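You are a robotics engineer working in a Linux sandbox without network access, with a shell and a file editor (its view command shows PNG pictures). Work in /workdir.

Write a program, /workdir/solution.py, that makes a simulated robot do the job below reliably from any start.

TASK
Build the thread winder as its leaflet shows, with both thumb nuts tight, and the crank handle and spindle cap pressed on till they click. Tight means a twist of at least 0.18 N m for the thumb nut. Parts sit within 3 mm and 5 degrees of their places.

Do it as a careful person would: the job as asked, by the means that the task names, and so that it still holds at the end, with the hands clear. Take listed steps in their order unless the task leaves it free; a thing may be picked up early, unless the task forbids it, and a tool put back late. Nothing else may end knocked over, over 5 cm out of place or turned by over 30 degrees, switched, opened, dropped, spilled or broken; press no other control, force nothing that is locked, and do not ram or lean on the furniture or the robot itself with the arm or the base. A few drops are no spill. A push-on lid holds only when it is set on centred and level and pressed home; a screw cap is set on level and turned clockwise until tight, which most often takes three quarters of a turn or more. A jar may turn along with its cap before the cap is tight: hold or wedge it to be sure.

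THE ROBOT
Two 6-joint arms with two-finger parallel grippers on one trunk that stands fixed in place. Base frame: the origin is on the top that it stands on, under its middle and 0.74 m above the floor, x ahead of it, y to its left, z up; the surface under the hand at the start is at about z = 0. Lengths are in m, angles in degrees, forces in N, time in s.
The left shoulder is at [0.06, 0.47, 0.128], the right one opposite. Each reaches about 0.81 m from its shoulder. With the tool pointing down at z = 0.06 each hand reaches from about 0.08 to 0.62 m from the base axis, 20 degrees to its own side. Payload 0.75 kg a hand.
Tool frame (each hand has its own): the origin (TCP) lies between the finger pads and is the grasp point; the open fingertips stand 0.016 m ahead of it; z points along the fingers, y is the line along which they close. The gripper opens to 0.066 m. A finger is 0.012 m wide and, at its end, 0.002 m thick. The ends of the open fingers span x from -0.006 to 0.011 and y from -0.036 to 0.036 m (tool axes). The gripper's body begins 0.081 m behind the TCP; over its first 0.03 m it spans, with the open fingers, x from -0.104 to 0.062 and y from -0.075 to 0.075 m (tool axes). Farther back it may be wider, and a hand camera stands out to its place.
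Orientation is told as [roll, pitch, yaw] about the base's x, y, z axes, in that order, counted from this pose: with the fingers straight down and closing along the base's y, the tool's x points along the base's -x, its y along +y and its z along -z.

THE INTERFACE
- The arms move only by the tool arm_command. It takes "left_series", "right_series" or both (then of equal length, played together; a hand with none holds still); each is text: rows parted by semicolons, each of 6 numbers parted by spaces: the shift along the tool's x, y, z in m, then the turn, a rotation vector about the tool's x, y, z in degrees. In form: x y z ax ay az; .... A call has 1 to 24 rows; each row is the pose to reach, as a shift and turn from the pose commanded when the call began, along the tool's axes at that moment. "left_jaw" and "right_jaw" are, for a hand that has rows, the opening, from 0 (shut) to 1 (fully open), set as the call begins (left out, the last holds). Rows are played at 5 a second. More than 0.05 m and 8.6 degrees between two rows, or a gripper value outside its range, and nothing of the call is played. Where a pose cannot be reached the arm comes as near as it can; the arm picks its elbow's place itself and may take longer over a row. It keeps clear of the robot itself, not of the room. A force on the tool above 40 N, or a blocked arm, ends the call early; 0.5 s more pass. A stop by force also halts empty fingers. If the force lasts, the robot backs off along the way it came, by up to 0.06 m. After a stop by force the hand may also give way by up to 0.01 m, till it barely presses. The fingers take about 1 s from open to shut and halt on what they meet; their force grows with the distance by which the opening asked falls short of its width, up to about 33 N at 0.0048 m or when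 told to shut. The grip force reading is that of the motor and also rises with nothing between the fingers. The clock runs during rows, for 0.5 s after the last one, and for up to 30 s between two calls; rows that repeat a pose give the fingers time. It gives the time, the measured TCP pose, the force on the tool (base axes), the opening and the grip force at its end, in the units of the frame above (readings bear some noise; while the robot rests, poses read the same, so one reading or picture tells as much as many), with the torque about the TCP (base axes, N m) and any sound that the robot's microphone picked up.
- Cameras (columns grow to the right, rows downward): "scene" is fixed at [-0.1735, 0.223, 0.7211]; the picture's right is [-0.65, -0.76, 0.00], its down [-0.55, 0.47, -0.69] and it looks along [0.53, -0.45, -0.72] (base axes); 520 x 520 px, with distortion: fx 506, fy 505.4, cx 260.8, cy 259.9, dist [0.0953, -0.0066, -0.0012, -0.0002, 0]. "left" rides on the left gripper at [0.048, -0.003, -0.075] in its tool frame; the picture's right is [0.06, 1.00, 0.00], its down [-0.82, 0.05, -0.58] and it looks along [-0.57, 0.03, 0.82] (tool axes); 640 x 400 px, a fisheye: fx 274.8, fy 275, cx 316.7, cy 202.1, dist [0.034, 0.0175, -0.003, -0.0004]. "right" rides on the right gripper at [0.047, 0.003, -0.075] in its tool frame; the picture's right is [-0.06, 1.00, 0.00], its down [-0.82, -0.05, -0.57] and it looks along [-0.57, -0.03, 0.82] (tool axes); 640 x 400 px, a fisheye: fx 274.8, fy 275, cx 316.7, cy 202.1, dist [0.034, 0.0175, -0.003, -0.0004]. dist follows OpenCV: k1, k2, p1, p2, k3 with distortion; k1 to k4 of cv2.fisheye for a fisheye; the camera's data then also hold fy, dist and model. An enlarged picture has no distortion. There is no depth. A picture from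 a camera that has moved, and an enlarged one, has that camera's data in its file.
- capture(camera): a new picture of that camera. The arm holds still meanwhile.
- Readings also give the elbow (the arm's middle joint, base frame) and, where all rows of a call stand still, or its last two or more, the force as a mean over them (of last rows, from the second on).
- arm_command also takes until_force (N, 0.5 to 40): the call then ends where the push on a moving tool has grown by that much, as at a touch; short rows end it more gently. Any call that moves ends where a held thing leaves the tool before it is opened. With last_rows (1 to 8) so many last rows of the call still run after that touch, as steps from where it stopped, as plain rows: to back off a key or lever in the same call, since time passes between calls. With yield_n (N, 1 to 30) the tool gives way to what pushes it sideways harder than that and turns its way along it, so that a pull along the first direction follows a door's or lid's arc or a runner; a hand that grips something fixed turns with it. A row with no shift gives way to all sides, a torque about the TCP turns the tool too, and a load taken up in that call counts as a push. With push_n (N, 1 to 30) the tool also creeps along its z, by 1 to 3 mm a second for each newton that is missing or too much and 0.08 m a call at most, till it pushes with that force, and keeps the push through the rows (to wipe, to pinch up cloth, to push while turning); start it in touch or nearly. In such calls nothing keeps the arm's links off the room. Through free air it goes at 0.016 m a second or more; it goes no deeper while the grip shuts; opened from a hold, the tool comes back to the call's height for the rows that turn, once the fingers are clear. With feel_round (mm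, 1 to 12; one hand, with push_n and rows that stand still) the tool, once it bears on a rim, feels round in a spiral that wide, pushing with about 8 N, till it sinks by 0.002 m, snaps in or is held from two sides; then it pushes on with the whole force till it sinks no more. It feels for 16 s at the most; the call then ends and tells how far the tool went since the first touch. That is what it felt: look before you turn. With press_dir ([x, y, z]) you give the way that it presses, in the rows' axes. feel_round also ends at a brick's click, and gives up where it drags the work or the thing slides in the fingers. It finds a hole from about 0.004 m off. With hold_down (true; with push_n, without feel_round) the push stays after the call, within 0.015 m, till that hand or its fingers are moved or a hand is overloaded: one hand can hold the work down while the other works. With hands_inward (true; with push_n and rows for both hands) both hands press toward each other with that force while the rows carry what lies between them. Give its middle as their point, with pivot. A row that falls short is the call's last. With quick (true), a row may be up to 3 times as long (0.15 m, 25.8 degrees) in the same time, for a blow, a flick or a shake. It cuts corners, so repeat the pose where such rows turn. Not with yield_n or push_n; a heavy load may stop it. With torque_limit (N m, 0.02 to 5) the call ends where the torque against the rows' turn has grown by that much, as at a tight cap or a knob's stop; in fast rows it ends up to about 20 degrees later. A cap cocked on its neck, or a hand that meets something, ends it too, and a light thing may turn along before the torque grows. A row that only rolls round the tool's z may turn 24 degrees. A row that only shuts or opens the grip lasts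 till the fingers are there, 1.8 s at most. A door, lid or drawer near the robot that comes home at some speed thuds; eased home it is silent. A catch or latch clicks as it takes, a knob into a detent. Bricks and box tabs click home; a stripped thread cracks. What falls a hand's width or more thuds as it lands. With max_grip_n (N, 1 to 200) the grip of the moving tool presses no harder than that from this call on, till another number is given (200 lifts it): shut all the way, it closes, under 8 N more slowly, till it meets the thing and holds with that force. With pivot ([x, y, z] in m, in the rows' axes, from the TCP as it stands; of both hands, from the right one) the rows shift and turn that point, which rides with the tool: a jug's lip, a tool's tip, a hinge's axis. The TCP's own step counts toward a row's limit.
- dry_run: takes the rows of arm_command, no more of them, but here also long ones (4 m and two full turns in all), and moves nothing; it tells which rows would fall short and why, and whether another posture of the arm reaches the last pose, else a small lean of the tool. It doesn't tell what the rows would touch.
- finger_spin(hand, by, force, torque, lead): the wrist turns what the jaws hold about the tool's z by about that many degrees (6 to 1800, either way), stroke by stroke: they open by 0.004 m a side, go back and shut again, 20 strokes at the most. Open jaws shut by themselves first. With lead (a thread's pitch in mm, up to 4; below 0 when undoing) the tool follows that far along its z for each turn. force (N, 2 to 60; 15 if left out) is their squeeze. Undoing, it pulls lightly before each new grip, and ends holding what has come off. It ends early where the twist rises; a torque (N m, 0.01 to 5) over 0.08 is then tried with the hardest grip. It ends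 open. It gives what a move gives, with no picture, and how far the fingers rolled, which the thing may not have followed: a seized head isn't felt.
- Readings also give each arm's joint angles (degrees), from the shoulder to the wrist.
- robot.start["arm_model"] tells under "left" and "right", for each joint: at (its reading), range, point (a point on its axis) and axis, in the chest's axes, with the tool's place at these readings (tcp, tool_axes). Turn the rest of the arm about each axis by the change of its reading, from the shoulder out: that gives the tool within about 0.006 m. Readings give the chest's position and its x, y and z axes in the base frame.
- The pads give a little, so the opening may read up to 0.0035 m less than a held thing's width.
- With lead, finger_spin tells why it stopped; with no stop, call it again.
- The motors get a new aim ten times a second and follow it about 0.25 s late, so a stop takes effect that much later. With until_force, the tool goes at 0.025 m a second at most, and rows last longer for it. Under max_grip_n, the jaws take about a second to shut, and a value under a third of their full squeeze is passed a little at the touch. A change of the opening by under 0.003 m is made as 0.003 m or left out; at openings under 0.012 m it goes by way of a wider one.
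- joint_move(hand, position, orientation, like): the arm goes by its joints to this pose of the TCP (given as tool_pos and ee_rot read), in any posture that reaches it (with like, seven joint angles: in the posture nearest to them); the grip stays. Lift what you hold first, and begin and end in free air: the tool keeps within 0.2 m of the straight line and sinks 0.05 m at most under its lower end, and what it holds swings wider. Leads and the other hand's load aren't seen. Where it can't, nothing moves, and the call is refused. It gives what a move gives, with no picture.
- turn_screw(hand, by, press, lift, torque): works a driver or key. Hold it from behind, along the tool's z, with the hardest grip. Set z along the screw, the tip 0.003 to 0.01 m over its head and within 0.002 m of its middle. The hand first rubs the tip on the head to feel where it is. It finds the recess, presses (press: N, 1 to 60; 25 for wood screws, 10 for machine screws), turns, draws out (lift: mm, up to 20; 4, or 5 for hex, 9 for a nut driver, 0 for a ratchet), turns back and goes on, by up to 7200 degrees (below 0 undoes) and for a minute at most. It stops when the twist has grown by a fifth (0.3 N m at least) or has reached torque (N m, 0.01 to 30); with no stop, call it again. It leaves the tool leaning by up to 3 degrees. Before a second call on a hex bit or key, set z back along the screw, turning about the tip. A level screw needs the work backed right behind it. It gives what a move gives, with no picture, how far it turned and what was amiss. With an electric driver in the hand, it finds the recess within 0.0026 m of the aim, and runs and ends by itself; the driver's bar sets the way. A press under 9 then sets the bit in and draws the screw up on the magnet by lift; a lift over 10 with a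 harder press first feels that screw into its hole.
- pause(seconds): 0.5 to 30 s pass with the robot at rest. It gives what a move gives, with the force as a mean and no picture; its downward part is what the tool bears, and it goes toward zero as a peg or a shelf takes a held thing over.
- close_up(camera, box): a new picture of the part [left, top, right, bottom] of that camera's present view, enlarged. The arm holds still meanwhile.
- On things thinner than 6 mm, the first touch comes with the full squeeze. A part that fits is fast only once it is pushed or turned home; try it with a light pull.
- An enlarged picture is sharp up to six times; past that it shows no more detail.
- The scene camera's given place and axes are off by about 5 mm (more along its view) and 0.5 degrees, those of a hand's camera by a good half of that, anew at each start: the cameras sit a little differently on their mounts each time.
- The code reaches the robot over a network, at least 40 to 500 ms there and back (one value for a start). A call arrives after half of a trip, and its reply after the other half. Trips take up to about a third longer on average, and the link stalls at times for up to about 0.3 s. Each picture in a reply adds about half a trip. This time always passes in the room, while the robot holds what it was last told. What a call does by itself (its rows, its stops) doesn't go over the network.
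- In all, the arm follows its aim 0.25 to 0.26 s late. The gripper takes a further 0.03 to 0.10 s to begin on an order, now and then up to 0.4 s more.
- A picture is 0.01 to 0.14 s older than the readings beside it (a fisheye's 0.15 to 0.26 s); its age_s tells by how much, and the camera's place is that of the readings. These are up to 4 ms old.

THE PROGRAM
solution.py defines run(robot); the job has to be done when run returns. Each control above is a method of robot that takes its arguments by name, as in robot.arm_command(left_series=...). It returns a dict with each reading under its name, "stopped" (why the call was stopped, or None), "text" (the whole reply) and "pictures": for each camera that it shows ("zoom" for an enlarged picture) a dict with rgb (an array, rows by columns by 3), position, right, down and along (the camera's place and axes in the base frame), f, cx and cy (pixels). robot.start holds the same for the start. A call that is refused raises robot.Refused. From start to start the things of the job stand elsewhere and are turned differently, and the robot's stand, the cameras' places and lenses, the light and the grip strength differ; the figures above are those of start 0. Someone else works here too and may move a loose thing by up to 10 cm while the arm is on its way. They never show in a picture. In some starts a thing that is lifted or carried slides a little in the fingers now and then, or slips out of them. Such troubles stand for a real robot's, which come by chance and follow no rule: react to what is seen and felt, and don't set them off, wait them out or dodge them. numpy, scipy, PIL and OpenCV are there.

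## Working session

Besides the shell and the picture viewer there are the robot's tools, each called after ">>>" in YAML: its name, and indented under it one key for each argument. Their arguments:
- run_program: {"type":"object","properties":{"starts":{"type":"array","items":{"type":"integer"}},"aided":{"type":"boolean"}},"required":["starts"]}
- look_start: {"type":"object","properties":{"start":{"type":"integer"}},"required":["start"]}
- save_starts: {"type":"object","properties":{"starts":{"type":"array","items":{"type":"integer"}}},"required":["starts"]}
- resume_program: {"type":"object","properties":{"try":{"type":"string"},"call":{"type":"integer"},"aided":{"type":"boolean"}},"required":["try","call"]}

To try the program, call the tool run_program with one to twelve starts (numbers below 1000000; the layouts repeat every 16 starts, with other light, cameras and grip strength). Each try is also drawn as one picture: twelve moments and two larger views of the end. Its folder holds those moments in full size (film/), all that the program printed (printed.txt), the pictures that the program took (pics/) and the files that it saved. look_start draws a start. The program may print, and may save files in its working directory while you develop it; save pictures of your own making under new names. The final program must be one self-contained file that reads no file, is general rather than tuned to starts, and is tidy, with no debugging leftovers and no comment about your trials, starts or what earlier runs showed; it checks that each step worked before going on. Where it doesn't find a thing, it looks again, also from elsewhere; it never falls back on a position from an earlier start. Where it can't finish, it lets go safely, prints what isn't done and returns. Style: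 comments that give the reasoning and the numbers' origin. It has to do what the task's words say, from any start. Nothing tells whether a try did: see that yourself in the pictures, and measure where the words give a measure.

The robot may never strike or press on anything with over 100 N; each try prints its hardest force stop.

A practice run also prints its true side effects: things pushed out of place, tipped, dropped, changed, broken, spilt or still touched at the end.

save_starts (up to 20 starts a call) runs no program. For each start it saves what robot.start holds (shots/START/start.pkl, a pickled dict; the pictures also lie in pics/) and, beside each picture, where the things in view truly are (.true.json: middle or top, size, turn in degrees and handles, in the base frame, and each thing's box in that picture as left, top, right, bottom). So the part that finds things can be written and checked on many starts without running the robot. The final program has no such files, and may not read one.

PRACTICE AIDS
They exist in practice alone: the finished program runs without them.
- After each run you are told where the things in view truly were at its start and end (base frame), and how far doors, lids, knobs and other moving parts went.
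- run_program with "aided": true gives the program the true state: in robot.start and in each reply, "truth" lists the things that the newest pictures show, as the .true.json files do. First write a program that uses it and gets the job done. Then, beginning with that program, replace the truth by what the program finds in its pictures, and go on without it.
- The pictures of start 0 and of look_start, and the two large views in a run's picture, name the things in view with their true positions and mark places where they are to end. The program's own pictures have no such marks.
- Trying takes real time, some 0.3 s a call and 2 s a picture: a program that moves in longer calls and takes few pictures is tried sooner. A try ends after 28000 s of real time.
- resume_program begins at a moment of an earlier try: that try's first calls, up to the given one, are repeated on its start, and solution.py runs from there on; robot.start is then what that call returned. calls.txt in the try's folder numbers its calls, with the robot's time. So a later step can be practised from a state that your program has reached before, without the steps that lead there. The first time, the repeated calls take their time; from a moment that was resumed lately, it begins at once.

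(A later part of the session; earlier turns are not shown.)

```bash
cd /workdir; cat src/b_shapes.py src/f_hand.py
```

```text
# ---------------------------------------------------------------- shapes

class Shape:
    """The edges that a thing shows, the solids that hide what is behind it, and its bulk.

    Edges are sharp creases, the outlines of turned walls and the outlines of rounded ribs. The bulk
    is a cloud of points with a radius each, which the gripper has to keep clear of.
    """

    def __init__(self):
        self.creases = np.zeros((0, 13))  # point, tangent, the two faces' normals, own solid
        self.ribs = np.zeros((0, 11))  # point on the axis, tangent, outward, radius, own solid
        self.walls = []  # x, y, lower radius and height, upper radius and height, own solid
        self.solids = []
        self.bulk = np.zeros((0, 4))

    def crease(self, points, tangents, face_a, face_b):
        columns = [np.broadcast_to(c, points.shape) for c in (points, tangents, face_a, face_b)]
        self.creases = np.r_[self.creases, np.c_[(*columns, np.full(len(points), len(self.solids)))]]
        return self

    def line(self, a, b, face_a, face_b, count):
        a, b = np.array(a, float), np.array(b, float)
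        return self.crease(np.linspace(a, b, 2 * count + 1)[1::2], unit(b - a), face_a, face_b)

    def rib(self, a, b, radius, outward, count):
        a, b = np.array(a, float), np.array(b, float)
        rest = np.r_[unit(b - a), unit(np.array(outward, float)), radius, len(self.solids)]
        self.ribs = np.r_[self.ribs, np.c_[np.linspace(a, b, 2 * count + 1)[1::2], np.tile(rest, (count, 1))]]
        return self

    def circle(self, radius, z, x=0.0, y=0.0, faces=((0, 1), (0, 1))):
        out = ring(24 if radius < 6.5 else 40)
        return self.crease(out * radius + (x, y, z), np.cross(UP, out), *[out * r + UP * h for r, h in faces])

    def lathe(self, profile, x=0.0, y=0.0, smooth=()):
        """A turned piece; its profile (radius, height) runs from the foot up and in over the top."""
        profile = np.array(profile, float)
        steps = unit(np.diff(profile, axis=0))
        faces = np.r_[[[0, -1]], np.c_[steps[:, 1], -steps[:, 0]], [[0, 1]]]
        for i, (radius, z) in enumerate(profile):
            if i not in smooth:
                self.circle(radius, z, x, y, faces[i:i + 2])
        for a, b in zip(profile[:-1], profile[1:]):
            if b[1] - a[1] > 1.9:
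                self.walls.append((x, y, *a, *b, len(self.solids)))
        return self.round_solid(profile[:, 0].max(), profile[0, 1], profile[-1, 1], x, y)

    def round_solid(self, radius, z0, z1, x=0.0, y=0.0):
        self.solids.append(drum(x, y, radius, z0, z1))
        for z in np.linspace(z1, z0, int((z1 - z0) / 7) + 2):
            if radius < 4.5:
                points = np.array([[x, y, z, radius]])
            else:
                count = int(radius * 0.9) + 6
                points = np.c_[ring(count, radius, z) + (x, y, 0), np.zeros(count)]
            self.bulk = np.r_[self.bulk, points]
        return self

    def box_solid(self, xs, ys, zs):
        self.solids.append(hull(corners(xs, ys, zs)))
        top = np.array(corners(*[np.linspace(a, b, int((b - a) / 7) + 2) for a, b in (xs, ys)], zs[1:]))
        self.bulk = np.r_[self.bulk, np.c_[top, np.zeros(len(top))]]
        return self

    def rounded_box(self, xs, ys, zs, radius, pitch):
        (x0, x1), (y0, y1), (z0, z1) = [(a + radius, b - radius) for a, b in (xs, ys, zs)]
        for z, up in ((z0, -1), (z1, 1)):
            for side, x, y in ((-1, x0, y0), (1, x1, y1)):
                self.rib((x0, y, z), (x1, y, z), radius, (0, side, up), int((x1 - x0) / pitch))
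                self.rib((x, y0, z), (x, y1, z), radius, (side, 0, up), int((y1 - y0) / pitch))
        return self.box_solid(*[(a + radius / 2, b - radius / 2) for a, b in (xs, ys, zs)])

    def bore(self, radius, z):
        """The mouth of a bore, with its 1 mm chamfer."""
        return self.circle(radius + 1, z).circle(radius, z - 1)

    def teeth(self, count):
        """The top outline of a 12 mm thick gear of module 3, with a tooth on the x axis."""
        pitch = 1.5 * count
        flank = np.array([(pitch - 3.75, 2.05, 12), (pitch, 1.73, 12), (pitch + 2.4, 0.62, 12)])
        tooth = np.r_[flank * (1, -1, 1), flank[::-1]]
        outline = np.concatenate([apply(flat(yaw=k * 2 * np.pi / count), tooth) for k in range(count)])
        for a, b in zip(outline, np.roll(outline, -1, 0)):
            self.line(a, b, UP, UP, 2 if norm(b - a) > 2.5 else 1)
        self.round_solid(pitch + 2.4, 0, 11.9)
        self.solids[-1] = drum(0, 0, pitch, 0, 11.9)
        return self

    def edges(self, eye, others=()):
        """Points and tangents of the edges seen from the eye, past the other solids."""
        c, r = self.creases, self.ribs
        sight = unit(eye - c[:, :3])
        facing = np.maximum((sight * c[:, 6:9]).sum(1), (sight * c[:, 9:12]).sum(1)) > 0.03
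        found = [c[facing][:, [0, 1, 2, 3, 4, 5, 12]]]
        aside = unit(np.cross(r[:, 3:6], eye - r[:, :3]))
        lean = (aside * r[:, 6:9]).sum(1)
        rims = r[:, :3] + aside * (np.sign(lean) * r[:, 9])[:, None]
        found.append(np.c_[rims, r[:, 3:6], r[:, 10]][abs(lean) > 0.7071])
        for x, y, r0, z0, r1, z1, own in self.walls:
            dx, dy = eye[0] - x, eye[1] - y
            cosine = (r0 + (r1 - r0) / (z1 - z0) * (eye[2] - z0)) / max(np.hypot(dx, dy), 1e-6)
            count = int(np.clip((z1 - z0) / 1.5, 3, 16))
            for side in (-1, 1) if abs(cosine) < 0.9 else ():
                angle = np.arctan2(dy, dx) + side * np.arccos(cosine)
                a, b = [np.array([x + k * np.cos(angle), y + k * np.sin(angle), z]) for k, z in ((r0, z0), (r1, z1))]
                rest = np.tile(np.r_[unit(b - a), own], (count, 1))
                found.append(np.c_[np.linspace(a, b, 2 * count + 1)[1::2], rest])
        found = np.concatenate(found)
        for k, solid in enumerate(self.solids):
            found = found[(found[:, 6] == k) | ~hidden(found[:, :3], eye, solid, -0.1)]
        for solid in others:
            found = found[~hidden(found[:, :3], eye, solid, 0.8)]
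        return found[:, :3], found[:, 3:6]


# The base's pins by the part that each takes: x, y, radius and height of the tip. Its plate's top is at 16.
PINS = {"stud A": (-137.1, 0.35, 2.94, 52.25), "stud B": (58.0, 0.35, 2.94, 52.25),
        "red gear": (-82.8, 0.35, 4.0, 32.0), "white gear": (-22.27, 0.35, 4.0, 32.0),
        "green gear": (20.18, 0.35, 4.0, 32.0), "thread guide": (90.65, -41.72, 3.0, 30.1),
        "tension disc": (132.85, -35.68, 3.0, 42.05), "spool": (125.2, 30.9, 4.03, 65.5)}


def base_shape():
    shape = Shape().rounded_box((-155, 155), (-59.85, 59.85), (7, 16), 1.5, 4.2)
    for name, (x, y, radius, top) in PINS.items():
        chamfer = 1.0
        if name.endswith("gear"):
            shape.lathe([(8.8, 16), (8.8, 17.8)], x, y)
            chamfer = 1.18
        shape.lathe([(radius, 16), (radius, top - chamfer), (radius - chamfer, top)], x, y, smooth=[0])
    return shape


def bridge_shape():
    shape = Shape()
    for z, up in ((0, -UP), (7.8, UP)):
        for side in (-1, 1):
            shape.line((-109.5, 21 * side, z), (109.5, 21 * side, z), up, (0, side, 0), 60)
            shape.line((109.5 * side, -21, z), (109.5 * side, 21, z), up, (side, 0, 0), 16)
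    for x, radius in ((-97.55, 3.55), (-43.25, 10.1), (59.75, 11.1), (97.55, 3.55)):
        shape.circle(radius, 7.8, x)
    return shape.box_solid((-109.5, 109.5), (-21, 21), (0, 7.8))


def nut_shape():
    """A twelve-sided wheel, 26 across its flats, on a boss."""
    shape = Shape().lathe([(7.1, 0), (7.1, 4)], smooth=[1]).circle(3.2, 13)
    for k in range(12):
        turn, half = rot([0, 0, k * np.pi / 6]), np.tan(np.pi / 12)
        for r, z, a, b in ((13, 4.6, (0.7, 0, -0.7), (1, 0, 0)), (13, 12.4, (1, 0, 0), (0.7, 0, 0.7)),
                           (12.4, 13, (0.7, 0, 0.7), UP)):
            shape.line(turn @ (r, -r * half, z), turn @ (r, r * half, z), turn @ a, turn @ b, 4)
    return shape.round_solid(13.2, 4, 13)


def guide_shape():
    """A brass foot with a wire, and on that a twelve-sided eye which faces along x."""
    shape = Shape().lathe([(8.9, 0), (8.9, 15.5), (8.9, 20.5), (5.95, 23.5)])
    shape.lathe([(1.95, 23.5), (1.95, 52.5)], smooth=[0, 1])
    middle, spokes = 61.25 * UP, ring(12)[:, ::-1]
    for u, v in zip(spokes, np.roll(spokes, 1, 0)):
        for outward in (u + v, -u - v, (1, 0, 0), (-1, 0, 0)):
            shape.rib(middle + 6.93 * u, middle + 6.93 * v, 1.9, outward, 4)
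        shape.solids.append(hull([middle + (6.93 + r) * spoke + (x, 0, 0) for spoke in (u, v) for r, x, _ in ring(8, 1.75)]))
    shape.bulk = np.r_[shape.bulk, np.c_[middle + 6.93 * spokes, np.full(12, 2)]]
    return shape


def crank_shape():
    """The origin is under the hub; the arm and the knob lie toward -x."""
    shape = Shape().lathe([(12, 0), (12, 10.3), (12, 14.1), (10.8, 15.3)])
    shape.lathe([(6, 9), (9, 13.8), (9, 33.5), (6, 37.7)], -40.2, smooth=[2])
    return shape.rounded_box((-46.2, -8), (-7, 7), (0, 8.9), 1.7, 2.0)


def tube_shape(radius, height, bore):
    profile = [(radius - 0.6, 0), (radius, 0.6), (radius, height - 0.6), (radius - 0.6, height)]
    return Shape().bore(bore, height).lathe(profile, smooth=[0])


def finger_shape(gap):
    """The fingers in the tool's frame: wedges whose tips lie off its axis, toward the camera."""
    shape = Shape()
    for side in (-1, 1):
        def corner(back, near, outer):
            return (10.5 + 0.196 * back if near else 0.5 - 0.363 * back,
                    side * (gap / 2 + (1.64 + 0.452 * back if outer else 0.102 * back)), 16 - back)
        inward = (0, -side, 0)
        shape.line(corner(0, 0, 0), corner(0, 1, 0), inward, UP, 14)
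        shape.line(corner(0, 1, 0), corner(0, 1, 1), (1, 0, 0), UP, 3)
        shape.line(corner(1, 0, 0), corner(40, 0, 0), inward, (-1, 0, 0), 25)
        shape.line(corner(1, 1, 1), corner(35, 1, 1), (1, 0, 0.3), (0, side, 0), 25)
        shape.line(corner(1, 1, 0), corner(40, 1, 0), (1, 0, 0.3), inward, 12)
        shape.solids.append(hull([corner(b, n, o) for b in (0, 62) for n in (0, 1) for o in (0, 1)]))
        shape.solids.append(hull(corners((-25, 31), (side * (gap / 2 + 6), side * (gap / 2 + 32)), (-44, -81))))
    return shape


def leaflet_shape():
    """An A3 card that stands on its long edge and leans back, toward +x, at 64 degrees."""
    shape, slope = Shape(), np.array([np.cos(64 * DEG), 0, np.sin(64 * DEG)])
    face, left = np.cross(slope, (0, 1, 0)), np.array([0, 210, 0])
    shape.line(-left, left, face, face, 60)
    for corner in (left, -left):
        shape.line(corner, corner + 90 * slope, face, face, 15)
    sheet = [k * left + s * slope for k in np.linspace(-1, 1, 36) for s in np.arange(0, 298, 11)]
    shape.bulk = np.c_[sheet, np.zeros(len(sheet))]
    shape.solids.append(hull([k * left + p for k in (-1, 1) for p in (0 * slope, 297 * slope, (260, 0, 0))]))
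    return shape


class Grip:
    """A way to hold a part: its width there, and how high above its underside the fingertips end.

    across is the turn between the directions, from its y on, along which the fingers may close;
    x is where along the part they do so.
    """

    def __init__(self, width, tips, across=15, x=0.0):
        self.width, self.tips, self.across, self.x = width, tips, across * DEG, x
        self.opening = min(width + 18, 66)


class Kind:
    """What is known of one kind of thing.

    patch: colour, height, half length and half width of its top face (a disc has no length).
    period: the turn, in degrees, after which it looks the same; 0 if it is round.
    lies: how high above the table it lies while it is loose.
    """

    def __init__(self, name, shape, patch=None, period=0, *grips, count=1, lies=0):
        self.name, self.shape, self.patch, self.period, self.grips = name, shape, patch, period * DEG, grips
        self.count, self.lies, self.height = count, lies, shape.bulk[:, 2].max()


# Large and distinct things come first: once found, they explain what might be taken for a small one.
KINDS = {kind.name: kind for kind in (
    Kind("base", base_shape(), ("blue", 16, 155, 60), 360),
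    Kind("leaflet", leaflet_shape(), ("pale", 0, 210, 0), 360),
    Kind("bridge", bridge_shape(), ("pale", 8, 109, 21), 360, Grip(42, 0.5, 180), lies=10),
    Kind("red gear", Shape().teeth(24).lathe([(9.45, 12), (9.45, 39.8), (8.25, 41)])
         .lathe([(6, 41), (6, 50.8), (4.8, 52)]), ("red", 12, 0, 36), 15, Grip(18.9, 22)),
    Kind("white gear", Shape().circle(4.3, 12).teeth(16), ("pale", 12, 0, 24), 22.5, Grip(52.8, 3, 22.5)),
    Kind("green gear", Shape().teeth(12).lathe([(10.45, 12), (10.45, 26)])
         .lathe([(6, 26), (6, 97.8), (4.8, 99)]), ("green", 12, 0, 18), 30, Grip(12, 33)),
    Kind("spool", Shape().lathe([(17, 4), (18.6, 6), (18.6, 87.8)], smooth=[0]).bore(4.35, 92)
         .lathe([(12.7, 87.8), (12.7, 92)]), ("yellow", 92, 0, 12.7), 0, Grip(37.2, 55)),
    Kind("core", tube_shape(13.4, 62, 6.3), ("yellow", 62, 0, 13.4), 0, Grip(26.8, 32)),
    Kind("crank", crank_shape(), ("black", 15, 0, 12), 360, Grip(24, 3, 180), Grip(18, 18, x=-40.2)),
    Kind("cap", Shape().lathe([(10.95, 0), (10.95, 9), (10.95, 12), (8, 15)]), ("green", 12, 0, 11), 0, Grip(21.9, 3)),
    Kind("thumb nut", nut_shape(), ("yellow", 13, 0, 13), 30, Grip(26, 3, 30), count=2),
    Kind("thread guide", guide_shape(), ("yellow", 20, 0, 9), 180, Grip(17.8, 6)),
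    Kind("tension disc", Shape().bore(3.3, 9).lathe([(14.95, 0), (14.95, 8), (4.3, 9)], smooth=[2]),
         ("pale", 8, 0, 15), 0, Grip(29.9, 2), count=2),
    Kind("sleeve", tube_shape(7.95, 17.1, 3.25), ("black", 17, 0, 8), 0, Grip(15.9, 5), count=2),
    Kind("rest", Shape().box_solid((-78, -60), (-32, 32), (-10, 0)).box_solid((60, 78), (-32, 32), (-10, 0)),
         count=0))}  # the two sticks under the bridge, which stay when that is taken


class Thing:
    def __init__(self, kind, pose, fitted=False):
        self.kind, self.pose, self.fitted = kind, pose, fitted

    def solids(self):
        return [moved(solid, self.pose) for solid in self.kind.shape.solids]

    def bulk(self):
        return np.c_[apply(self.pose, self.kind.shape.bulk[:, :3]), self.kind.shape.bulk[:, 3]]


class Hand:
    """The right arm, steered joint by joint, and its camera.

    A joint rests anywhere within the slack of its friction around its aim plus a sag. So each move
    aims past the goal by that slack, and its last row goes back to the middle, where nothing creeps.
    The sag changes with posture and load, and is learnt from where the joints come to rest.
    """

    SLACK = DEG * np.array([0.3, 0.6, 0.42, 0.15, 0.15, 0.2])  # half the gap between rests from either side
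    SAG = DEG * np.array([0, 1.0, 0.55, 0, 0, 0])  # the middle of that gap, on average over the table
    STIFFNESS = 1000 * np.array([70, 115, 130, 70, 22, 22])  # N mm a radian, from pressing on the table

    def __init__(self, robot):
        self.robot, self.kinematics = robot, Kinematics(robot.start, "right")
        self.clicks = 0
        self.take(robot.start)
        self.forget_aim()
        self.lens = View(robot.start["pictures"]["right"])
        self.calibration = Calibration(self.kinematics, inv(self.kinematics.forward(self.read)[0]) @ self.lens.pose)

    def take(self, reply):
        """The tool's pose is read more finely than the joints are, so they are worked back from it."""
        axes = Rotation.from_euler("xyz", reply["right_ee_rot"], degrees=True).as_matrix() @ DOWN
        rough = DEG * np.array(reply["right_joint angles"])[JOINTS]
        fine = self.kinematics.solve(frame(axes, 1000 * np.array(reply["right_tool_pos"])), rough)
        self.read = rough if fine is None else fine
        self.reply, self.gap = reply, 1000 * reply["right_finger_gap"]
        self.twist = -axes[:, 2] @ reply["right_torque"]  # N m against a clockwise roll
        self.clicks += "snap" in str(reply.get("heard"))
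        return reply

    def forget_aim(self):
        """Rows count from the robot's own aim, which no reading tells; stops and many grips shift it."""
        self.sag = self.SAG
        self.aim, self.aim_known = self.read - self.sag, False

    @property
    def joints(self):
        return self.read + self.calibration.offsets

    @property
    def pose(self):
        return self.kinematics.forward(self.joints)[0]

    def reach(self, goal, near=None, margin=DEG):
        """Joint angles for the pose, or None. Plans keep off the joints' ends, and 7 mm short of a straight arm."""
        if near is None:
            dx, dy, _ = apply(goal, (0, 0, -200)) - self.kinematics.points[0]
            bearing = np.arctan2(dy, dx)
            near = np.array([bearing, 0.5, 1.1, 0, 1.6, wrap(bearing - yaw_of(goal @ frame(DOWN)))])
        joints = self.kinematics.solve(goal, near)
        if joints is None:
            return None
        low, high = self.kinematics.limits + margin * np.array([[3, 3, 17, 3, 3, 3], [-3, -3, -3, -3, -8, -3]])
        read = joints - self.calibration.offsets
        return joints if (read > low).all() and (read < high).all() and joints[2] > low[2] else None

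    def play(self, aims, pace=40, **options):
        """Plays joint aims as rows, with more rows between them where a step would be too long."""
        forward, rows, last = self.kinematics.forward, [], self.aim
        for aim in aims:
            speeds = np.array([forward(joints)[1] @ (aim - last) for joints in np.linspace(last, aim, 5)])
            count = int(np.linalg.norm(speeds.reshape(-1, 2, 3) / [[pace], [7.4 * DEG]], axis=2).max()) + 1
            rows += list(np.linspace(last, aim, count + 1)[1:])
            last = aim
        for part in np.array_split(rows, (len(rows) + 23) // 24):
            back = inv(forward(self.aim)[0])
            steps = [untwist(back @ forward(aim)[0]) / np.repeat([1000, DEG], 3) for aim in part]
            self.take(self.robot.arm_command(right_series="; ".join(" ".join(f"{v:.6f}" for v in s) for s in steps), **options))
            self.aim = part[-1]
            log("      play", len(part), "t", self.reply["time_s"], "F", self.reply["right_contact_force"], "gap %.1f" % self.gap, "off", (self.read - self.aim - self.sag) / DEG, self.reply["stopped"] or "", *extra(self.reply))  # dev
            if self.reply["stopped"] or "out of reach" in self.reply["text"]:
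                self.forget_aim()
                return False
        return True

    def swing(self, pose):
        """Goes by the joints to a pose as it is read; the aim is then known for certain."""
        angles = Rotation.from_matrix(pose[:3, :3] @ DOWN).as_euler("xyz", degrees=True)
        self.take(self.robot.joint_move(hand="right", position=list(pose[:3, 3] / 1000), orientation=list(angles),
                                        like=self.reply["right_joint angles"]))
        aim = self.kinematics.solve(pose, self.read)
        self.aim, self.aim_known = self.read - self.sag if aim is None else aim, True
        self.rest()

    def follow(self, path, learn=True, **options):
        """Moves through the joint angles of the path."""
        aims, last = [], self.joints
        for joints in path:
            way = np.sign(joints - last) * (abs(joints - last) > 0.06 * DEG)
            middle = joints - self.calibration.offsets - self.sag
            aims.append(middle + way * self.SLACK)
            last = joints
        done = self.play(aims + [aims[-1], middle], **options)
        miss = path[-1] - self.joints
        if done and learn and abs(miss).max() < 2 * DEG:
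            self.sag = self.sag - 0.3 * miss * abs(way)
        return done

    def through(self, poses):
        path = [self.joints]
        for pose in poses:
            path.append(self.reach(pose, path[-1], 0))
            if path[-1] is None:
                raise Trouble("a pose on the way is out of reach")
        return path[1:]

    def line(self, goal, step=12, **options):
        """Moves the tool straight to the pose."""
        start = self.pose
        change = untwist(inv(start) @ goal)
        shares = np.linspace(0, 1, int(max(norm(change[:3]) / step, norm(change[3:]) / (7 * DEG))) + 2)[1:]
        return self.follow(self.through([start @ twist(share * change) for share in shares]), **options)

    def error(self, goal, points):
        """How far the worst of these points of the tool is from its place; height counts a third."""
        return np.linalg.norm((apply(self.pose, points) - apply(goal, points)) * (1, 1, 1 / 3), axis=1).max()

    def settle(self, goal, points, within, tries=5, learn=True):
        """Moves to the pose again and again, until the points lie within that of their places; gives the error."""
        going = self.line(goal, learn=learn)
        trace = [self.error(goal, points)]  # dev
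        for _ in range(tries):
            if not going or self.error(goal, points) < within:
                break
            going = self.line(goal)
            trace.append(self.error(goal, points))  # dev
        log("    settle", np.array(trace), "sag", self.sag / DEG)  # dev
        return self.error(goal, points)

    def press(self, goal, force):
        """Aims at the pose with a downward force on top; aiming deeper instead would push sideways too."""
        joints = self.through([goal])[0]
        aim = joints - self.calibration.offsets - self.sag - force * self.kinematics.forward(joints)[1][2] / self.STIFFNESS
        return self.play([aim, aim], pace=3)

    def jaws(self, gap, **options):
        self.play([self.aim], right_jaw=min(gap / 66, 1), **options)
        return self.gap

    def roll(self, poses, gap):
        """Sets the fingers and gives them 0.6 s, then rolls through the poses; the wrist stays wound up."""
        path = self.through(poses)
        way = np.sign(path[-1][5] - self.joints[5]) * np.eye(6)[5]
        aims = [joints - self.calibration.offsets - self.sag + way * self.SLACK for joints in path]
        if gap is None:
            return self.play(aims)
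        return self.play([self.aim] * 3 + aims, right_jaw=gap / 66)

    def rest(self):
        self.take(self.robot.pause(seconds=0.5))

    def box(self, points, least=90):
        """A square part of the camera's picture that holds the points."""
        self.lens.pose = self.pose @ self.calibration.mount
        pixels = self.lens.project(np.asarray(points))
        half = np.clip(np.ptp(pixels, axis=0).max() / 2 + 8, least, 180)
        middle = np.clip((pixels.min(0) + pixels.max(0)) / 2, np.array([60, 0]) + half, np.array([580, 400]) - half)
        return [int(v) for v in np.r_[middle - half, middle + half]]

    def look(self, *boxes):
        """Enlarged pictures (the whole one for None); taken again if a joint slipped meanwhile."""
        for _ in range(3):
            before = self.pose
            views = [View(self.robot.close_up(camera="right", box=box)["pictures"]["zoom"] if box else
                          self.robot.capture(camera="right")["pictures"]["right"]) for box in boxes]
            self.rest()
            if self.error(before, [(0, 0, 60)]) < 0.5:
                break
            log("    look again", self.error(before, [(0, 0, 60)]))  # dev
        for view in views:
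            view.pose = self.pose @ self.calibration.mount
            view.fingers = [moved(solid, self.pose) for solid in finger_shape(self.gap).solids]
        return views
```

```bash
cd /workdir; ls runs/048_start122 runs/048_start122/* | head -40; grep -n "TROUBLE" runs/048_start122/log.txt runs/048_start130/log.txt
```

```text
runs/048_start122/calls.txt
runs/048_start122/film.png
runs/048_start122/log.txt
runs/048_start122/printed.txt
runs/048_start122/solution.py
runs/048_start122/state0.pkl
runs/048_start122/state1.pkl
runs/048_start122/state2.pkl
runs/048_start122/state3.pkl
runs/048_start122/state4.pkl
runs/048_start122/state5.pkl

runs/048_start122:
calls.txt
film
film.png
fits
log.txt
pics
printed.txt
solution.py
state0.pkl
state1.pkl
state2.pkl
state3.pkl
state4.pkl
state5.pkl

runs/048_start122/film:
00_0s.png
01_30s.png
02_78s.png
03_104s.png
04_135s.png
05_170s.png
06_249s.png
07_315s.png
08_389s.png
09_503s.png
10_662s.png
runs/048_start122/log.txt:150:  TROUBLE white gear the white gear is not where it should be call 116
runs/048_start122/log.txt:372:  TROUBLE bridge the bridge slipped out of the fingers call 269
runs/048_start122/log.txt:423:  TROUBLE bridge the fingers do not get at the bridge call 315
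runs/048_start122/log.txt:475:  TROUBLE bridge the fingers do not get at the bridge call 360
runs/048_start122/log.txt:527:  TROUBLE bridge the fingers do not get at the bridge call 405
runs/048_start122/log.txt:579:  TROUBLE bridge the fingers do not get at the bridge call 450
runs/048_start130/log.txt:198:  TROUBLE white gear the fingers missed the white gear call 133
runs/048_start130/log.txt:1213:  TROUBLE core the core is not where it should be call 769
runs/048_start130/log.txt:1262:  TROUBLE core the core is not where it should be call 805
runs/048_start130/log.txt:1311:  TROUBLE core the core is not where it should be call 841
runs/048_start130/log.txt:1360:  TROUBLE core the core is not where it should be call 877
runs/048_start130/log.txt:1414:  TROUBLE core the core is not where it should be call 916
```

```bash
cd /workdir; sed -n 335,425p runs/048_start122/log.txt | cut -c1-230; echo ======; sed -n 1195,1265p runs/048_start130/log.txt | cut -c1-230; grep -n "survey\|candidate core" runs/048_start130/log.txt | cut -c1-330 | head -30
```

```text
    down 12.2 [ 0.    0.03 12.96 -0.25 -0.08  0.05]
      play 3 t 396.4 F [-1.4, -0.4, -1.9] gap 14.7 off [ 0.06 -0.18  0.05 -0.03  0.01  0.11] 
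    down 7.8 [ 0.1   0.27  8.41 -0.07 -0.07 -0.02]
      play 3 t 397.6 F [1.6, 1.9, 0.1] gap 14.7 off [-0.01 -0.11  0.03 -0.    0.   -0.16] 
    down 3.2 [-0.07 -0.03  3.66 -0.1  -0.05  0.15]
      play 3 t 399.0 F [0.7, 0.2, 1.1] gap 14.7 off [-0.05 -0.23 -0.05 -0.11  0.2  -0.07] 
    down -1.2 [-0.22 -0.3   0.02 -0.11 -0.03  0.13]
      play 3 t 400.1 F [-2.3, -3.1, 3.5] gap 14.7 off [ 0.01 -0.4  -0.05 -0.29  0.24  0.27] 
    down -2.0 [-0.23 -0.32  0.02 -0.2  -0.03  0.  ]
    fit sleeve 1 share 0.80 n 92 moved [-0.13 -0.05  0.21 -0.17 -0.09  0.  ] sd [0.33 0.18 0.41 0.63 0.56 0.  ]
    snap 33 sleeve
  down [-0.36 -0.38  0.22 -0.38 -0.12  0.1 ]
      play 1 t 403.2 F [0.9, -1.3, -0.1] gap 25.7 off [ 0.03 -0.41 -0.06 -0.53  0.2   0.18] 
      play 6 t 405.1 F [-4.0, -2.1, -0.5] gap 25.7 off [-0.05 -0.55  0.2  -0.17 -0.12 -0.12] 
    look again 0.9327756514055437
    fit base 1 share 0.65 n 426 moved [-0.06  0.36 -0.47 -0.02 -0.26 -0.24] sd [0.21 0.23 0.36 0.17 0.23 0.14]
    snap 34 base
    fit sleeve 1 share 0.88 n 119 moved [ 0.01 -0.31  0.32  0.25 -0.29 -0.  ] sd [0.44 0.14 0.77 0.55 0.63 0.  ]
    snap 35 sleeve
  placed sleeve [ 0.01 -0.31  0.54  0.25 -0.29  0.1 ]
=== step 5 bridge call 258 t 407.5 cpu 91
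  choose bridge score 11.6 grip,pitch,turn,end,src,dst [ 0.    0.    0.    0.   13.36 11.76] at [ 396.36 -186.92   10.18]
    route rise 75 spare 4.3 ends [23.09 37.7 ]
      play 17 t 414.6 F [-6.3, -4.9, -2.6] gap 59.8 off [-0.1  -0.85  0.57 -0.12  0.05 -0.11] 
      play 16 t 418.4 F [2.3, 2.6, 0.3] gap 59.8 off [-0.15 -0.08 -0.22  0.06  0.04  0.11] 
    fit bridge 1 share 0.99 n 219 moved [-1.18  1.52 -0.06 -0.04  0.   -0.11] sd [0.2  0.11 0.48 0.49 0.3  0.12]
    snap 36 bridge
      play 3 t 420.9 F [0.7, 0.3, -0.1] gap 59.8 off [ 0.01 -0.18  0.25 -0.07 -0.15  0.02] 
      play 6 t 422.7 F [0.3, 1.2, -0.4] gap 59.8 off [ 0.04  0.03 -0.1   0.03  0.21  0.03] 
    settle [0.5] sag [0.   0.93 0.53 0.   0.03 0.03]
      play 1 t 424.4 F [1.7, 2.6, 0.2] gap 41.4 off [ 0.04  0.   -0.07  0.12  0.1  -0.02] 
  gripped 41.4 32.8
      play 4 t 425.8 F [0.9, 1.7, -3.8] gap 41.4 off [ 0.    0.61 -0.17 -0.    0.12  0.02] 
    vantage 37 cost 2.23 (0, 25, 0)
    route rise 20 spare 1.2 ends [15.37 12.38]
      play 10 t 429.3 F [-0.3, -1.2, -0.8] gap 0.0 off [ 0.11  0.2  -0.27 -0.08 -0.14 -0.08] stopped in row 9 (right hand): the held thing left the tool; the commanded pose is now the measured one stopped in row 9 (right hand): th
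  SLIDE bridge -131.6 true [0.355, -0.176, 0.004] [0.0, 0.008] in travel call 269 gap 0.0
  TROUBLE bridge the bridge slipped out of the fingers call 269
      play 1 t 430.3 F [-0.4, -2.3, -0.6] gap 9.9 off [ 0.01  0.01 -0.02  0.    0.    0.01] 
      play 6 t 432.1 F [1.5, 3.5, 1.2] gap 9.9 off [-0.06  0.28 -0.12  0.34  0.12 -0.07] 
    route rise 150 spare 56.5 ends [69.18 99.  ]
      play 21 t 438.8 F [2.2, 2.9, 1.5] gap 65.6 off [ 0.09 -0.25 -0.09 -0.21 -0.21  0.25] 
    route rise 0 spare 81.0 ends [99. 99.]
      play 10 t 442.6 F [4.9, 5.2, 4.6] gap 65.6 off [-0.12 -0.03 -0.43  0.07  0.14 -0.17] 
    route rise 0 spare 81.0 ends [99. 99.]
      play 12 t 446.8 F [-7.5, -13.9, -7.9] gap 65.6 off [-0.01 -0.34  0.07  0.02  0.15 -0.34] 
    route rise 0 spare 81.0 ends [99. 99.]
      play 19 t 452.4 F [3.5, 2.3, 3.3] gap 65.6 off [ 0.28 -0.43 -0.45 -0.15 -0.12  0.34] 
    route rise 0 spare 81.0 ends [99. 99.]
      play 10 t 456.1 F [-2.2, 0.9, -1.8] gap 65.6 off [ 0.27 -0.55  0.16  0.06 -0.01  0.25] 
    route rise 0 spare 81.0 ends [99. 99.]
      play 13 t 460.5 F [0.3, -1.3, 1.2] gap 65.6 off [-0.23 -0.77 -0.16 -0.13 -0.02 -0.5 ] 
    route rise 0 spare 81.0 ends [99. 99.]
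      play 20 t 466.3 F [-3.1, -1.2, -2.8] gap 65.6 off [-0.12 -0.54  0.12 -0.13  0.07  0.19] 
    route rise 0 spare 81.0 ends [99. 99.]
      play 20 t 472.1 F [-2.1, -4.1, -2.9] gap 65.6 off [-0.18 -0.62  0.61 -0.08 -0.13 -0.4 ] 
    route rise 0 spare 45.8 ends [99.   63.84]
      play 20 t 477.9 F [-2.7, -7.9, -4.9] gap 65.6 off [-0.03 -0.27  0.04 -0.07  0.15  0.03] 
    fit base 1 share 0.65 n 2549 moved [-0.36 -1.3  -1.78  0.01 -0.09  0.18] sd [0.13 0.1  0.3  0.09 0.08 0.05]
    snap 37 base
    candidate leaflet 0.95 0.74 n 384 [ 495.37 -174.54    3.62]
    candidate bridge 0.87 0.71 n 1828 [ 354.81 -170.03   -0.1 ]
    candidate spool 0.99 0.60 n 870 [ 411.38 -507.14    0.43]
    candidate core 0.81 0.70 n 973 [ 306.77 -432.56    0.18]
    candidate crank 0.84 0.81 n 1042 [ 194.51 -474.6    -0.4 ]
    candidate cap 0.96 0.92 n 608 [ 263.66 -492.92   -0.92]
    candidate thumb nut 0.95 0.75 n 704 [ 455.83 -125.4     0.87]
    candidate thumb nut 0.95 0.75 n 860 [ 458.02 -184.67    0.47]
    candidate thread guide 0.85 0.75 n 1376 [ 376.93 -348.78    1.47]
    candidate tension disc 0.92 0.67 n 698 [ 444.72 -337.42    0.21]
    candidate tension disc 0.91 0.63 n 494 [ 459.78 -253.34   -0.03]
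  survey: missing [] [('rest', 398.0, -186.0), ('leaflet', 495.0, -175.0), ('bridge', 355.0, -170.0), ('spool', 411.0, -507.0), ('core', 307.0, -433.0), ('crank', 195.0, -475.0), ('cap', 264.0, -493.0), ('thumb nut', 456.0, -125.0
  choose bridge score -3.7 grip,pitch,turn,end,src,dst [ 0.    0.    0.    0.   -2.77 11.76] at [ 354.81 -170.03   -0.1 ]
    route rise 0 spare 3.7 ends [65.33 18.48]
      play 24 t 509.5 F [3.3, 2.2, -1.3] gap 59.6 off [-0.05  0.16 -0.33 -0.04  0.01 -0.29] 
    fit bridge 1 share 0.99 n 199 moved [-0.66  0.52  0.2  -0.15 -0.09 -0.21] sd [0.2  0.12 0.5  0.49 0.32 0.13]
    snap 38 bridge
      play 3 t 512.0 F [-4.0, -3.8, -1.7] gap 59.6 off [-0.   -0.06  0.08 -0.09 -0.06 -0.02] 
      play 6 t 513.8 F [1.3, -0.7, 3.4] gap 59.4 off [-0.1  -0.52 -0.38 -0.23 -0.07 -0.14] 
      play 3 t 515.0 F [0.2, -0.5, 3.9] gap 59.2 off [-0.17 -0.51 -0.38 -0.06 -0.07 -0.  ] 
      play 3 t 516.1 F [5.2, 3.5, 6.9] gap 59.2 off [-0.22 -0.49 -0.32  0.03 -0.21  0.01] 
      play 3 t 517.3 F [2.5, 0.8, 7.5] gap 59.0 off [-0.22 -0.49 -0.32  0.03 -0.21  0.01] 
      play 3 t 518.4 F [4.7, 2.0, 8.1] gap 59.2 off [-0.24 -0.43 -0.39  0.03 -0.2  -0.01] 
      play 3 t 519.6 F [1.4, -0.8, 7.3] gap 58.7 off [-0.2  -0.41 -0.4  -0.06 -0.14 -0.03] 
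      play 3 t 520.8 F [3.6, 1.4, 10.7] gap 58.7 off [-0.21 -0.39 -0.41 -0.06 -0.15 -0.04] 
      play 3 t 521.9 F [2.3, -0.6, 9.0] gap 58.5 off [-0.2  -0.39 -0.39 -0.06 -0.17 -0.03] 
      play 3 t 523.1 F [6.5, 3.3, 14.2] gap 58.7 off [-0.2  -0.39 -0.39 -0.06 -0.17 -0.03] 
    settle [4.47 4.42 4.48 4.48 4.76 4.61 4.69 4.59 4.59] sag [-0.5  -0.22 -0.44 -0.1  -0.43 -0.01]
  TROUBLE bridge the fingers do not get at the bridge call 315
      play 1 t 524.1 F [9.5, 4.9, 11.6] gap 64.2 off [-0.33 -0.29 -0.36 -0.26 -0.53  0.1 ] 
      play 6 t 525.8 F [0.8, -0.5, -1.0] gap 65.8 off [ 0.25  1.14  1.23  0.04  0.32 -0.01] 
======
      play 1 t 1314.4 F [2.5, 1.7, 0.4] gap 25.2 off [-0.04  0.19 -0.38 -0.02  0.37 -1.26] 
    twist 2202 0.39 gap 25.2 [ 0.62  0.78 -0.75  0.09 -0.15 -1.02]
  tight 2202
      play 1 t 1315.4 F [5.1, 3.5, -1.3] gap 34.2 off [-0.03  0.05 -0.33 -0.03 -0.06 -0.34] 
      play 6 t 1317.2 F [-3.3, -2.3, -0.7] gap 34.2 off [-0.05 -0.5   0.32  0.06 -0.15  0.1 ] 
    fit base 1 share 0.88 n 299 moved [-0.69  1.24 -0.1   0.04  0.04 -0.12] sd [0.31 0.27 0.45 0.27 0.26 0.22]
    snap 60 base
    fit thumb nut 1 share 0.79 n 136 moved [-0.09  0.06  0.45 -0.    0.   -0.02] sd [0.22 0.2  0.58 0.81 0.78 1.46]
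    snap 61 thumb nut
  placed thumb nut [-0.46  0.32  1.49 -0.19 -0.21 10.15]
=== step 8 core call 762 t 1318.4 cpu 146
  choose core score 0.8 grip,pitch,turn,end,src,dst [  0.   -38.   225.   270.    13.27  10.5 ] at [352.62 173.7    0.1 ]
    route rise 75 spare 2.8 ends [18.49 13.75]
      play 18 t 1328.7 F [-4.4, -8.0, -2.8] gap 45.1 off [-0.38 -0.81  0.81  0.33  0.03  0.43] 
      play 18 t 1332.9 F [-6.4, -13.5, -3.2] gap 45.1 off [-0.3  -0.67  0.92  0.14  0.12  0.44] 
      play 18 t 1337.0 F [3.3, 6.1, 1.3] gap 45.1 off [-0.08  0.33 -0.22  0.23  0.28 -0.21] 
    fit core 1 share 0.39 n 192 moved [ 3.01 10.57  6.74 -0.42 -0.18 -0.  ] sd [0.45 0.6  0.5  0.44 0.38 0.  ]
    snap 62 core
  TROUBLE core the core is not where it should be call 769
      play 1 t 1339.6 F [0.1, -2.3, -0.1] gap 55.2 off [-0.06  0.19 -0.04  0.13  0.13 -0.1 ] 
      play 6 t 1341.4 F [4.5, 13.6, 0.9] gap 55.2 off [-0.15  0.59 -0.06  0.19 -0.09 -0.07] 
    route rise 150 spare 8.6 ends [27.38 99.  ]
      play 21 t 1346.3 F [8.4, 13.4, 5.5] gap 66.1 off [ 0.37  0.22  0.15 -0.4  -0.47 -0.49] 
      play 20 t 1350.9 F [4.5, 4.1, 5.0] gap 66.1 off [ 0.31 -0.39 -0.23 -0.45 -0.16 -0.13] 
    route rise 0 spare 81.0 ends [99. 99.]
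      play 10 t 1354.6 F [6.0, 3.9, 3.7] gap 66.1 off [-0.19 -0.27 -0.39  0.04  0.05 -0.26] 
    route rise 0 spare 81.0 ends [99. 99.]
      play 12 t 1358.8 F [-3.4, -8.3, -4.2] gap 66.1 off [-0.04 -0.03 -0.68 -0.27  0.53  0.1 ] 
    route rise 0 spare 81.0 ends [99. 99.]
      play 19 t 1364.4 F [4.2, 2.0, 2.5] gap 66.1 off [ 0.07 -0.67 -0.29 -0.13 -0.34 -0.06] 
    route rise 0 spare 81.0 ends [99. 99.]
      play 10 t 1368.2 F [-2.8, 2.9, -3.1] gap 66.1 off [ 0.22 -1.03  0.46  0.08 -0.05  0.65] 
    route rise 0 spare 81.0 ends [99. 99.]
      play 13 t 1372.6 F [2.0, -1.0, 2.6] gap 66.1 off [-0.17 -0.84 -0.22 -0.1  -0.03 -0.38] 
    route rise 0 spare 81.0 ends [99. 99.]
      play 20 t 1378.4 F [-1.4, -1.4, -3.4] gap 66.1 off [-0.16 -0.75  0.36 -0.18  0.01  0.23] 
    route rise 0 spare 81.0 ends [99. 99.]
      play 20 t 1384.2 F [-2.3, -3.6, -3.1] gap 66.1 off [ 0.01 -0.68  0.44 -0.22  0.03 -0.24] 
    route rise 0 spare 45.8 ends [99.   63.79]
      play 20 t 1390.0 F [-4.3, -9.4, -6.2] gap 66.1 off [-0.11 -0.62  0.43 -0.08 -0.03  0.54] 
    fit base 1 share 0.77 n 2074 moved [ 0.7  -0.84 -0.63  0.13 -0.15 -0.  ] sd [0.14 0.1  0.31 0.09 0.08 0.05]
    snap 63 base
    candidate leaflet 0.96 0.86 n 374 [ 511.54 -175.71    3.26]
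    candidate spool 0.81 0.66 n 691 [ 467.68 -417.94   -0.32]
    candidate core 0.55 0.32 n 222 [ 490.35 -413.      0.82]
    candidate crank 0.86 0.77 n 759 [ 200.97 -524.07    1.01]
    candidate cap 0.97 0.92 n 633 [ 266.15 -469.42    0.74]
    candidate thread guide 0.78 0.81 n 1131 [ 343.86 -499.91    0.34]
    candidate tension disc 0.88 0.74 n 700 [ 437.72 -318.19   -0.44]
    candidate tension disc 0.81 0.75 n 653 [ 399.28 -378.2    -0.25]
  survey: missing ['core'] [('rest', 387.0, -158.0), ('leaflet', 512.0, -176.0), ('spool', 468.0, -418.0), ('crank', 201.0, -524.0), ('cap', 266.0, -469.0), ('thread guide', 344.0, -500.0), ('tension disc', 438.0, -318.0), ('tensi
    candidate core 0.80 0.76 n 186 [352.7  173.47  -0.11]
    candidate core 0.77 0.72 n 212 [354.09 109.72  -0.65]
    candidate core 0.57 0.42 n 185 [367.47 204.23   0.43]
    candidate core 0.50 0.55 n 275 [413.11 170.52   0.02]
    candidate core 0.47 0.27 n 959 [ 376.09 -383.22   -1.33]
    candidate core 0.42 0.33 n 371 [285.33 151.23   0.96]
    candidate core 0.42 0.37 n 588 [ 208.68 -506.22    0.53]
    candidate core 0.41 0.30 n 194 [230.8  153.01  -0.92]
    candidate core 0.40 0.25 n 226 [ 93.04 -27.2   -0.78]
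    candidate core 0.40 0.29 n 988 [ 432.14 -376.92   -0.46]
  choose core score 0.8 grip,pitch,turn,end,src,dst [  0.   -38.   225.   270.    13.27  10.5 ] at [352.7  173.47  -0.11]
    route rise 0 spare 3.7 ends [64.95 18.38]
      play 16 t 1417.3 F [-6.9, -15.4, -3.0] gap 45.1 off [-0.3  -0.5   0.54  0.06  0.36  0.61] 
      play 16 t 1421.1 F [-1.7, -4.4, 0.0] gap 45.1 off [-0.02  0.03  0.09 -0.09  0.17  0.26] 
    fit core 1 share 0.38 n 192 moved [ 3.45 10.9   1.76 -0.34 -0.12  0.  ] sd [0.5  0.62 0.62 0.45 0.42 0.  ]
    snap 64 core
  TROUBLE core the core is not where it should be call 805
      play 1 t 1423.8 F [-0.1, -1.5, 1.3] gap 54.9 off [-0.01  0.03  0.09  0.25  0.08 -0.03] 
      play 6 t 1425.7 F [-0.1, 2.4, -1.6] gap 54.9 off [-0.09  0.52  0.28  0.15 -0.21 -0.16] 
    route rise 150 spare 8.2 ends [26.95 99.  ]
29:    candidate core 0.79 0.42 n 429 [ 430.41 -203.12   -0.17]
30:    candidate core 0.62 0.37 n 576 [ 439.68 -143.64   -0.05]
40:  survey: missing ['core'] [('leaflet', 514.0, -176.0), ('bridge', 387.0, -159.0), ('red gear', 247.0, 8.0), ('white gear', 369.0, 1.0), ('green gear', 439.0, 32.0), ('spool', 468.0, -418.0), ('crank', 201.0, -524.0), ('cap', 266.0, -469.0), ('thumb nut', 464.0, -199.0), ('thumb nut', 475.0, -130.0), ('thread guide', 344.0, -
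58:    candidate core 0.41 0.35 n 997 [ 440.06 -144.16    1.03]
59:    candidate core 0.38 0.39 n 943 [ 430.91 -200.93   -1.03]
69:  survey: missing ['spool', 'core'] [('leaflet', 512.0, -175.0), ('bridge', 387.0, -159.0), ('red gear', 247.0, 8.0), ('white gear', 369.0, 1.0), ('green gear', 439.0, 32.0), ('crank', 201.0, -524.0), ('cap', 266.0, -469.0), ('thumb nut', 464.0, -199.0), ('thumb nut', 475.0, -130.0), ('thread guide', 344.0, -500.0), ('tension
80:    candidate core 0.82 0.00 n 0 [352. 174.   0.]
81:    candidate core 0.79 0.73 n 210 [354.03 109.84  -0.42]
82:    candidate core 0.63 0.37 n 888 [402.95   7.29  -0.34]
83:    candidate core 0.55 0.46 n 142 [369.34 205.64  -0.17]
84:    candidate core 0.55 0.35 n 997 [ 440.06 -144.16    1.03]
85:    candidate core 0.49 0.56 n 291 [412.85 171.74   0.21]
86:    candidate core 0.46 0.32 n 914 [ 435.07 -383.16   -0.9 ]
87:    candidate core 0.45 0.29 n 966 [ 376.4  -383.25   -1.15]
88:    candidate core 0.44 0.39 n 943 [ 430.91 -200.93   -1.03]
89:    candidate core 0.43 0.26 n 194 [231.04 152.91  -0.76]
226:    candidate core 0.41 0.61 n 90 [ 479.83 -424.65    0.1 ]
227:    candidate core 0.39 0.34 n 989 [ 440.93 -141.66   -0.68]
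228:    candidate core 0.39 0.36 n 936 [ 430.76 -200.51   -0.87]
238:  survey: missing ['core'] [('leaflet', 511.0, -176.0), ('bridge', 387.0, -159.0), ('white gear', 439.0, 29.0), ('spool', 467.0, -418.0), ('crank', 201.0, -524.0), ('cap', 266.0, -469.0), ('thumb nut', 464.0, -199.0), ('thumb nut', 475.0, -130.0), ('thread guide', 344.0, -500.0), ('tension disc', 437.0, -318.0), ('tension di
239:    candidate core 0.82 0.72 n 186 [352.62 173.7    0.1 ]
240:    candidate core 0.80 0.70 n 214 [353.98 110.04  -0.34]
241:    candidate core 0.57 0.40 n 184 [369.26 205.74   0.06]
242:    candidate core 0.50 0.34 n 989 [ 440.93 -141.66   -0.68]
243:    candidate core 0.50 0.55 n 283 [415.23 170.17  -0.96]
244:    candidate core 0.46 0.36 n 936 [ 430.76 -200.51   -0.87]
245:    candidate core 0.43 0.26 n 944 [ 431.87 -376.91   -0.78]
246:    candidate core 0.42 0.34 n 384 [285.35 151.45   0.77]
247:    candidate core 0.42 0.37 n 583 [ 208.1  -506.01   -0.19]
248:    candidate core 0.42 0.30 n 194 [230.64 153.07  -0.89]
```

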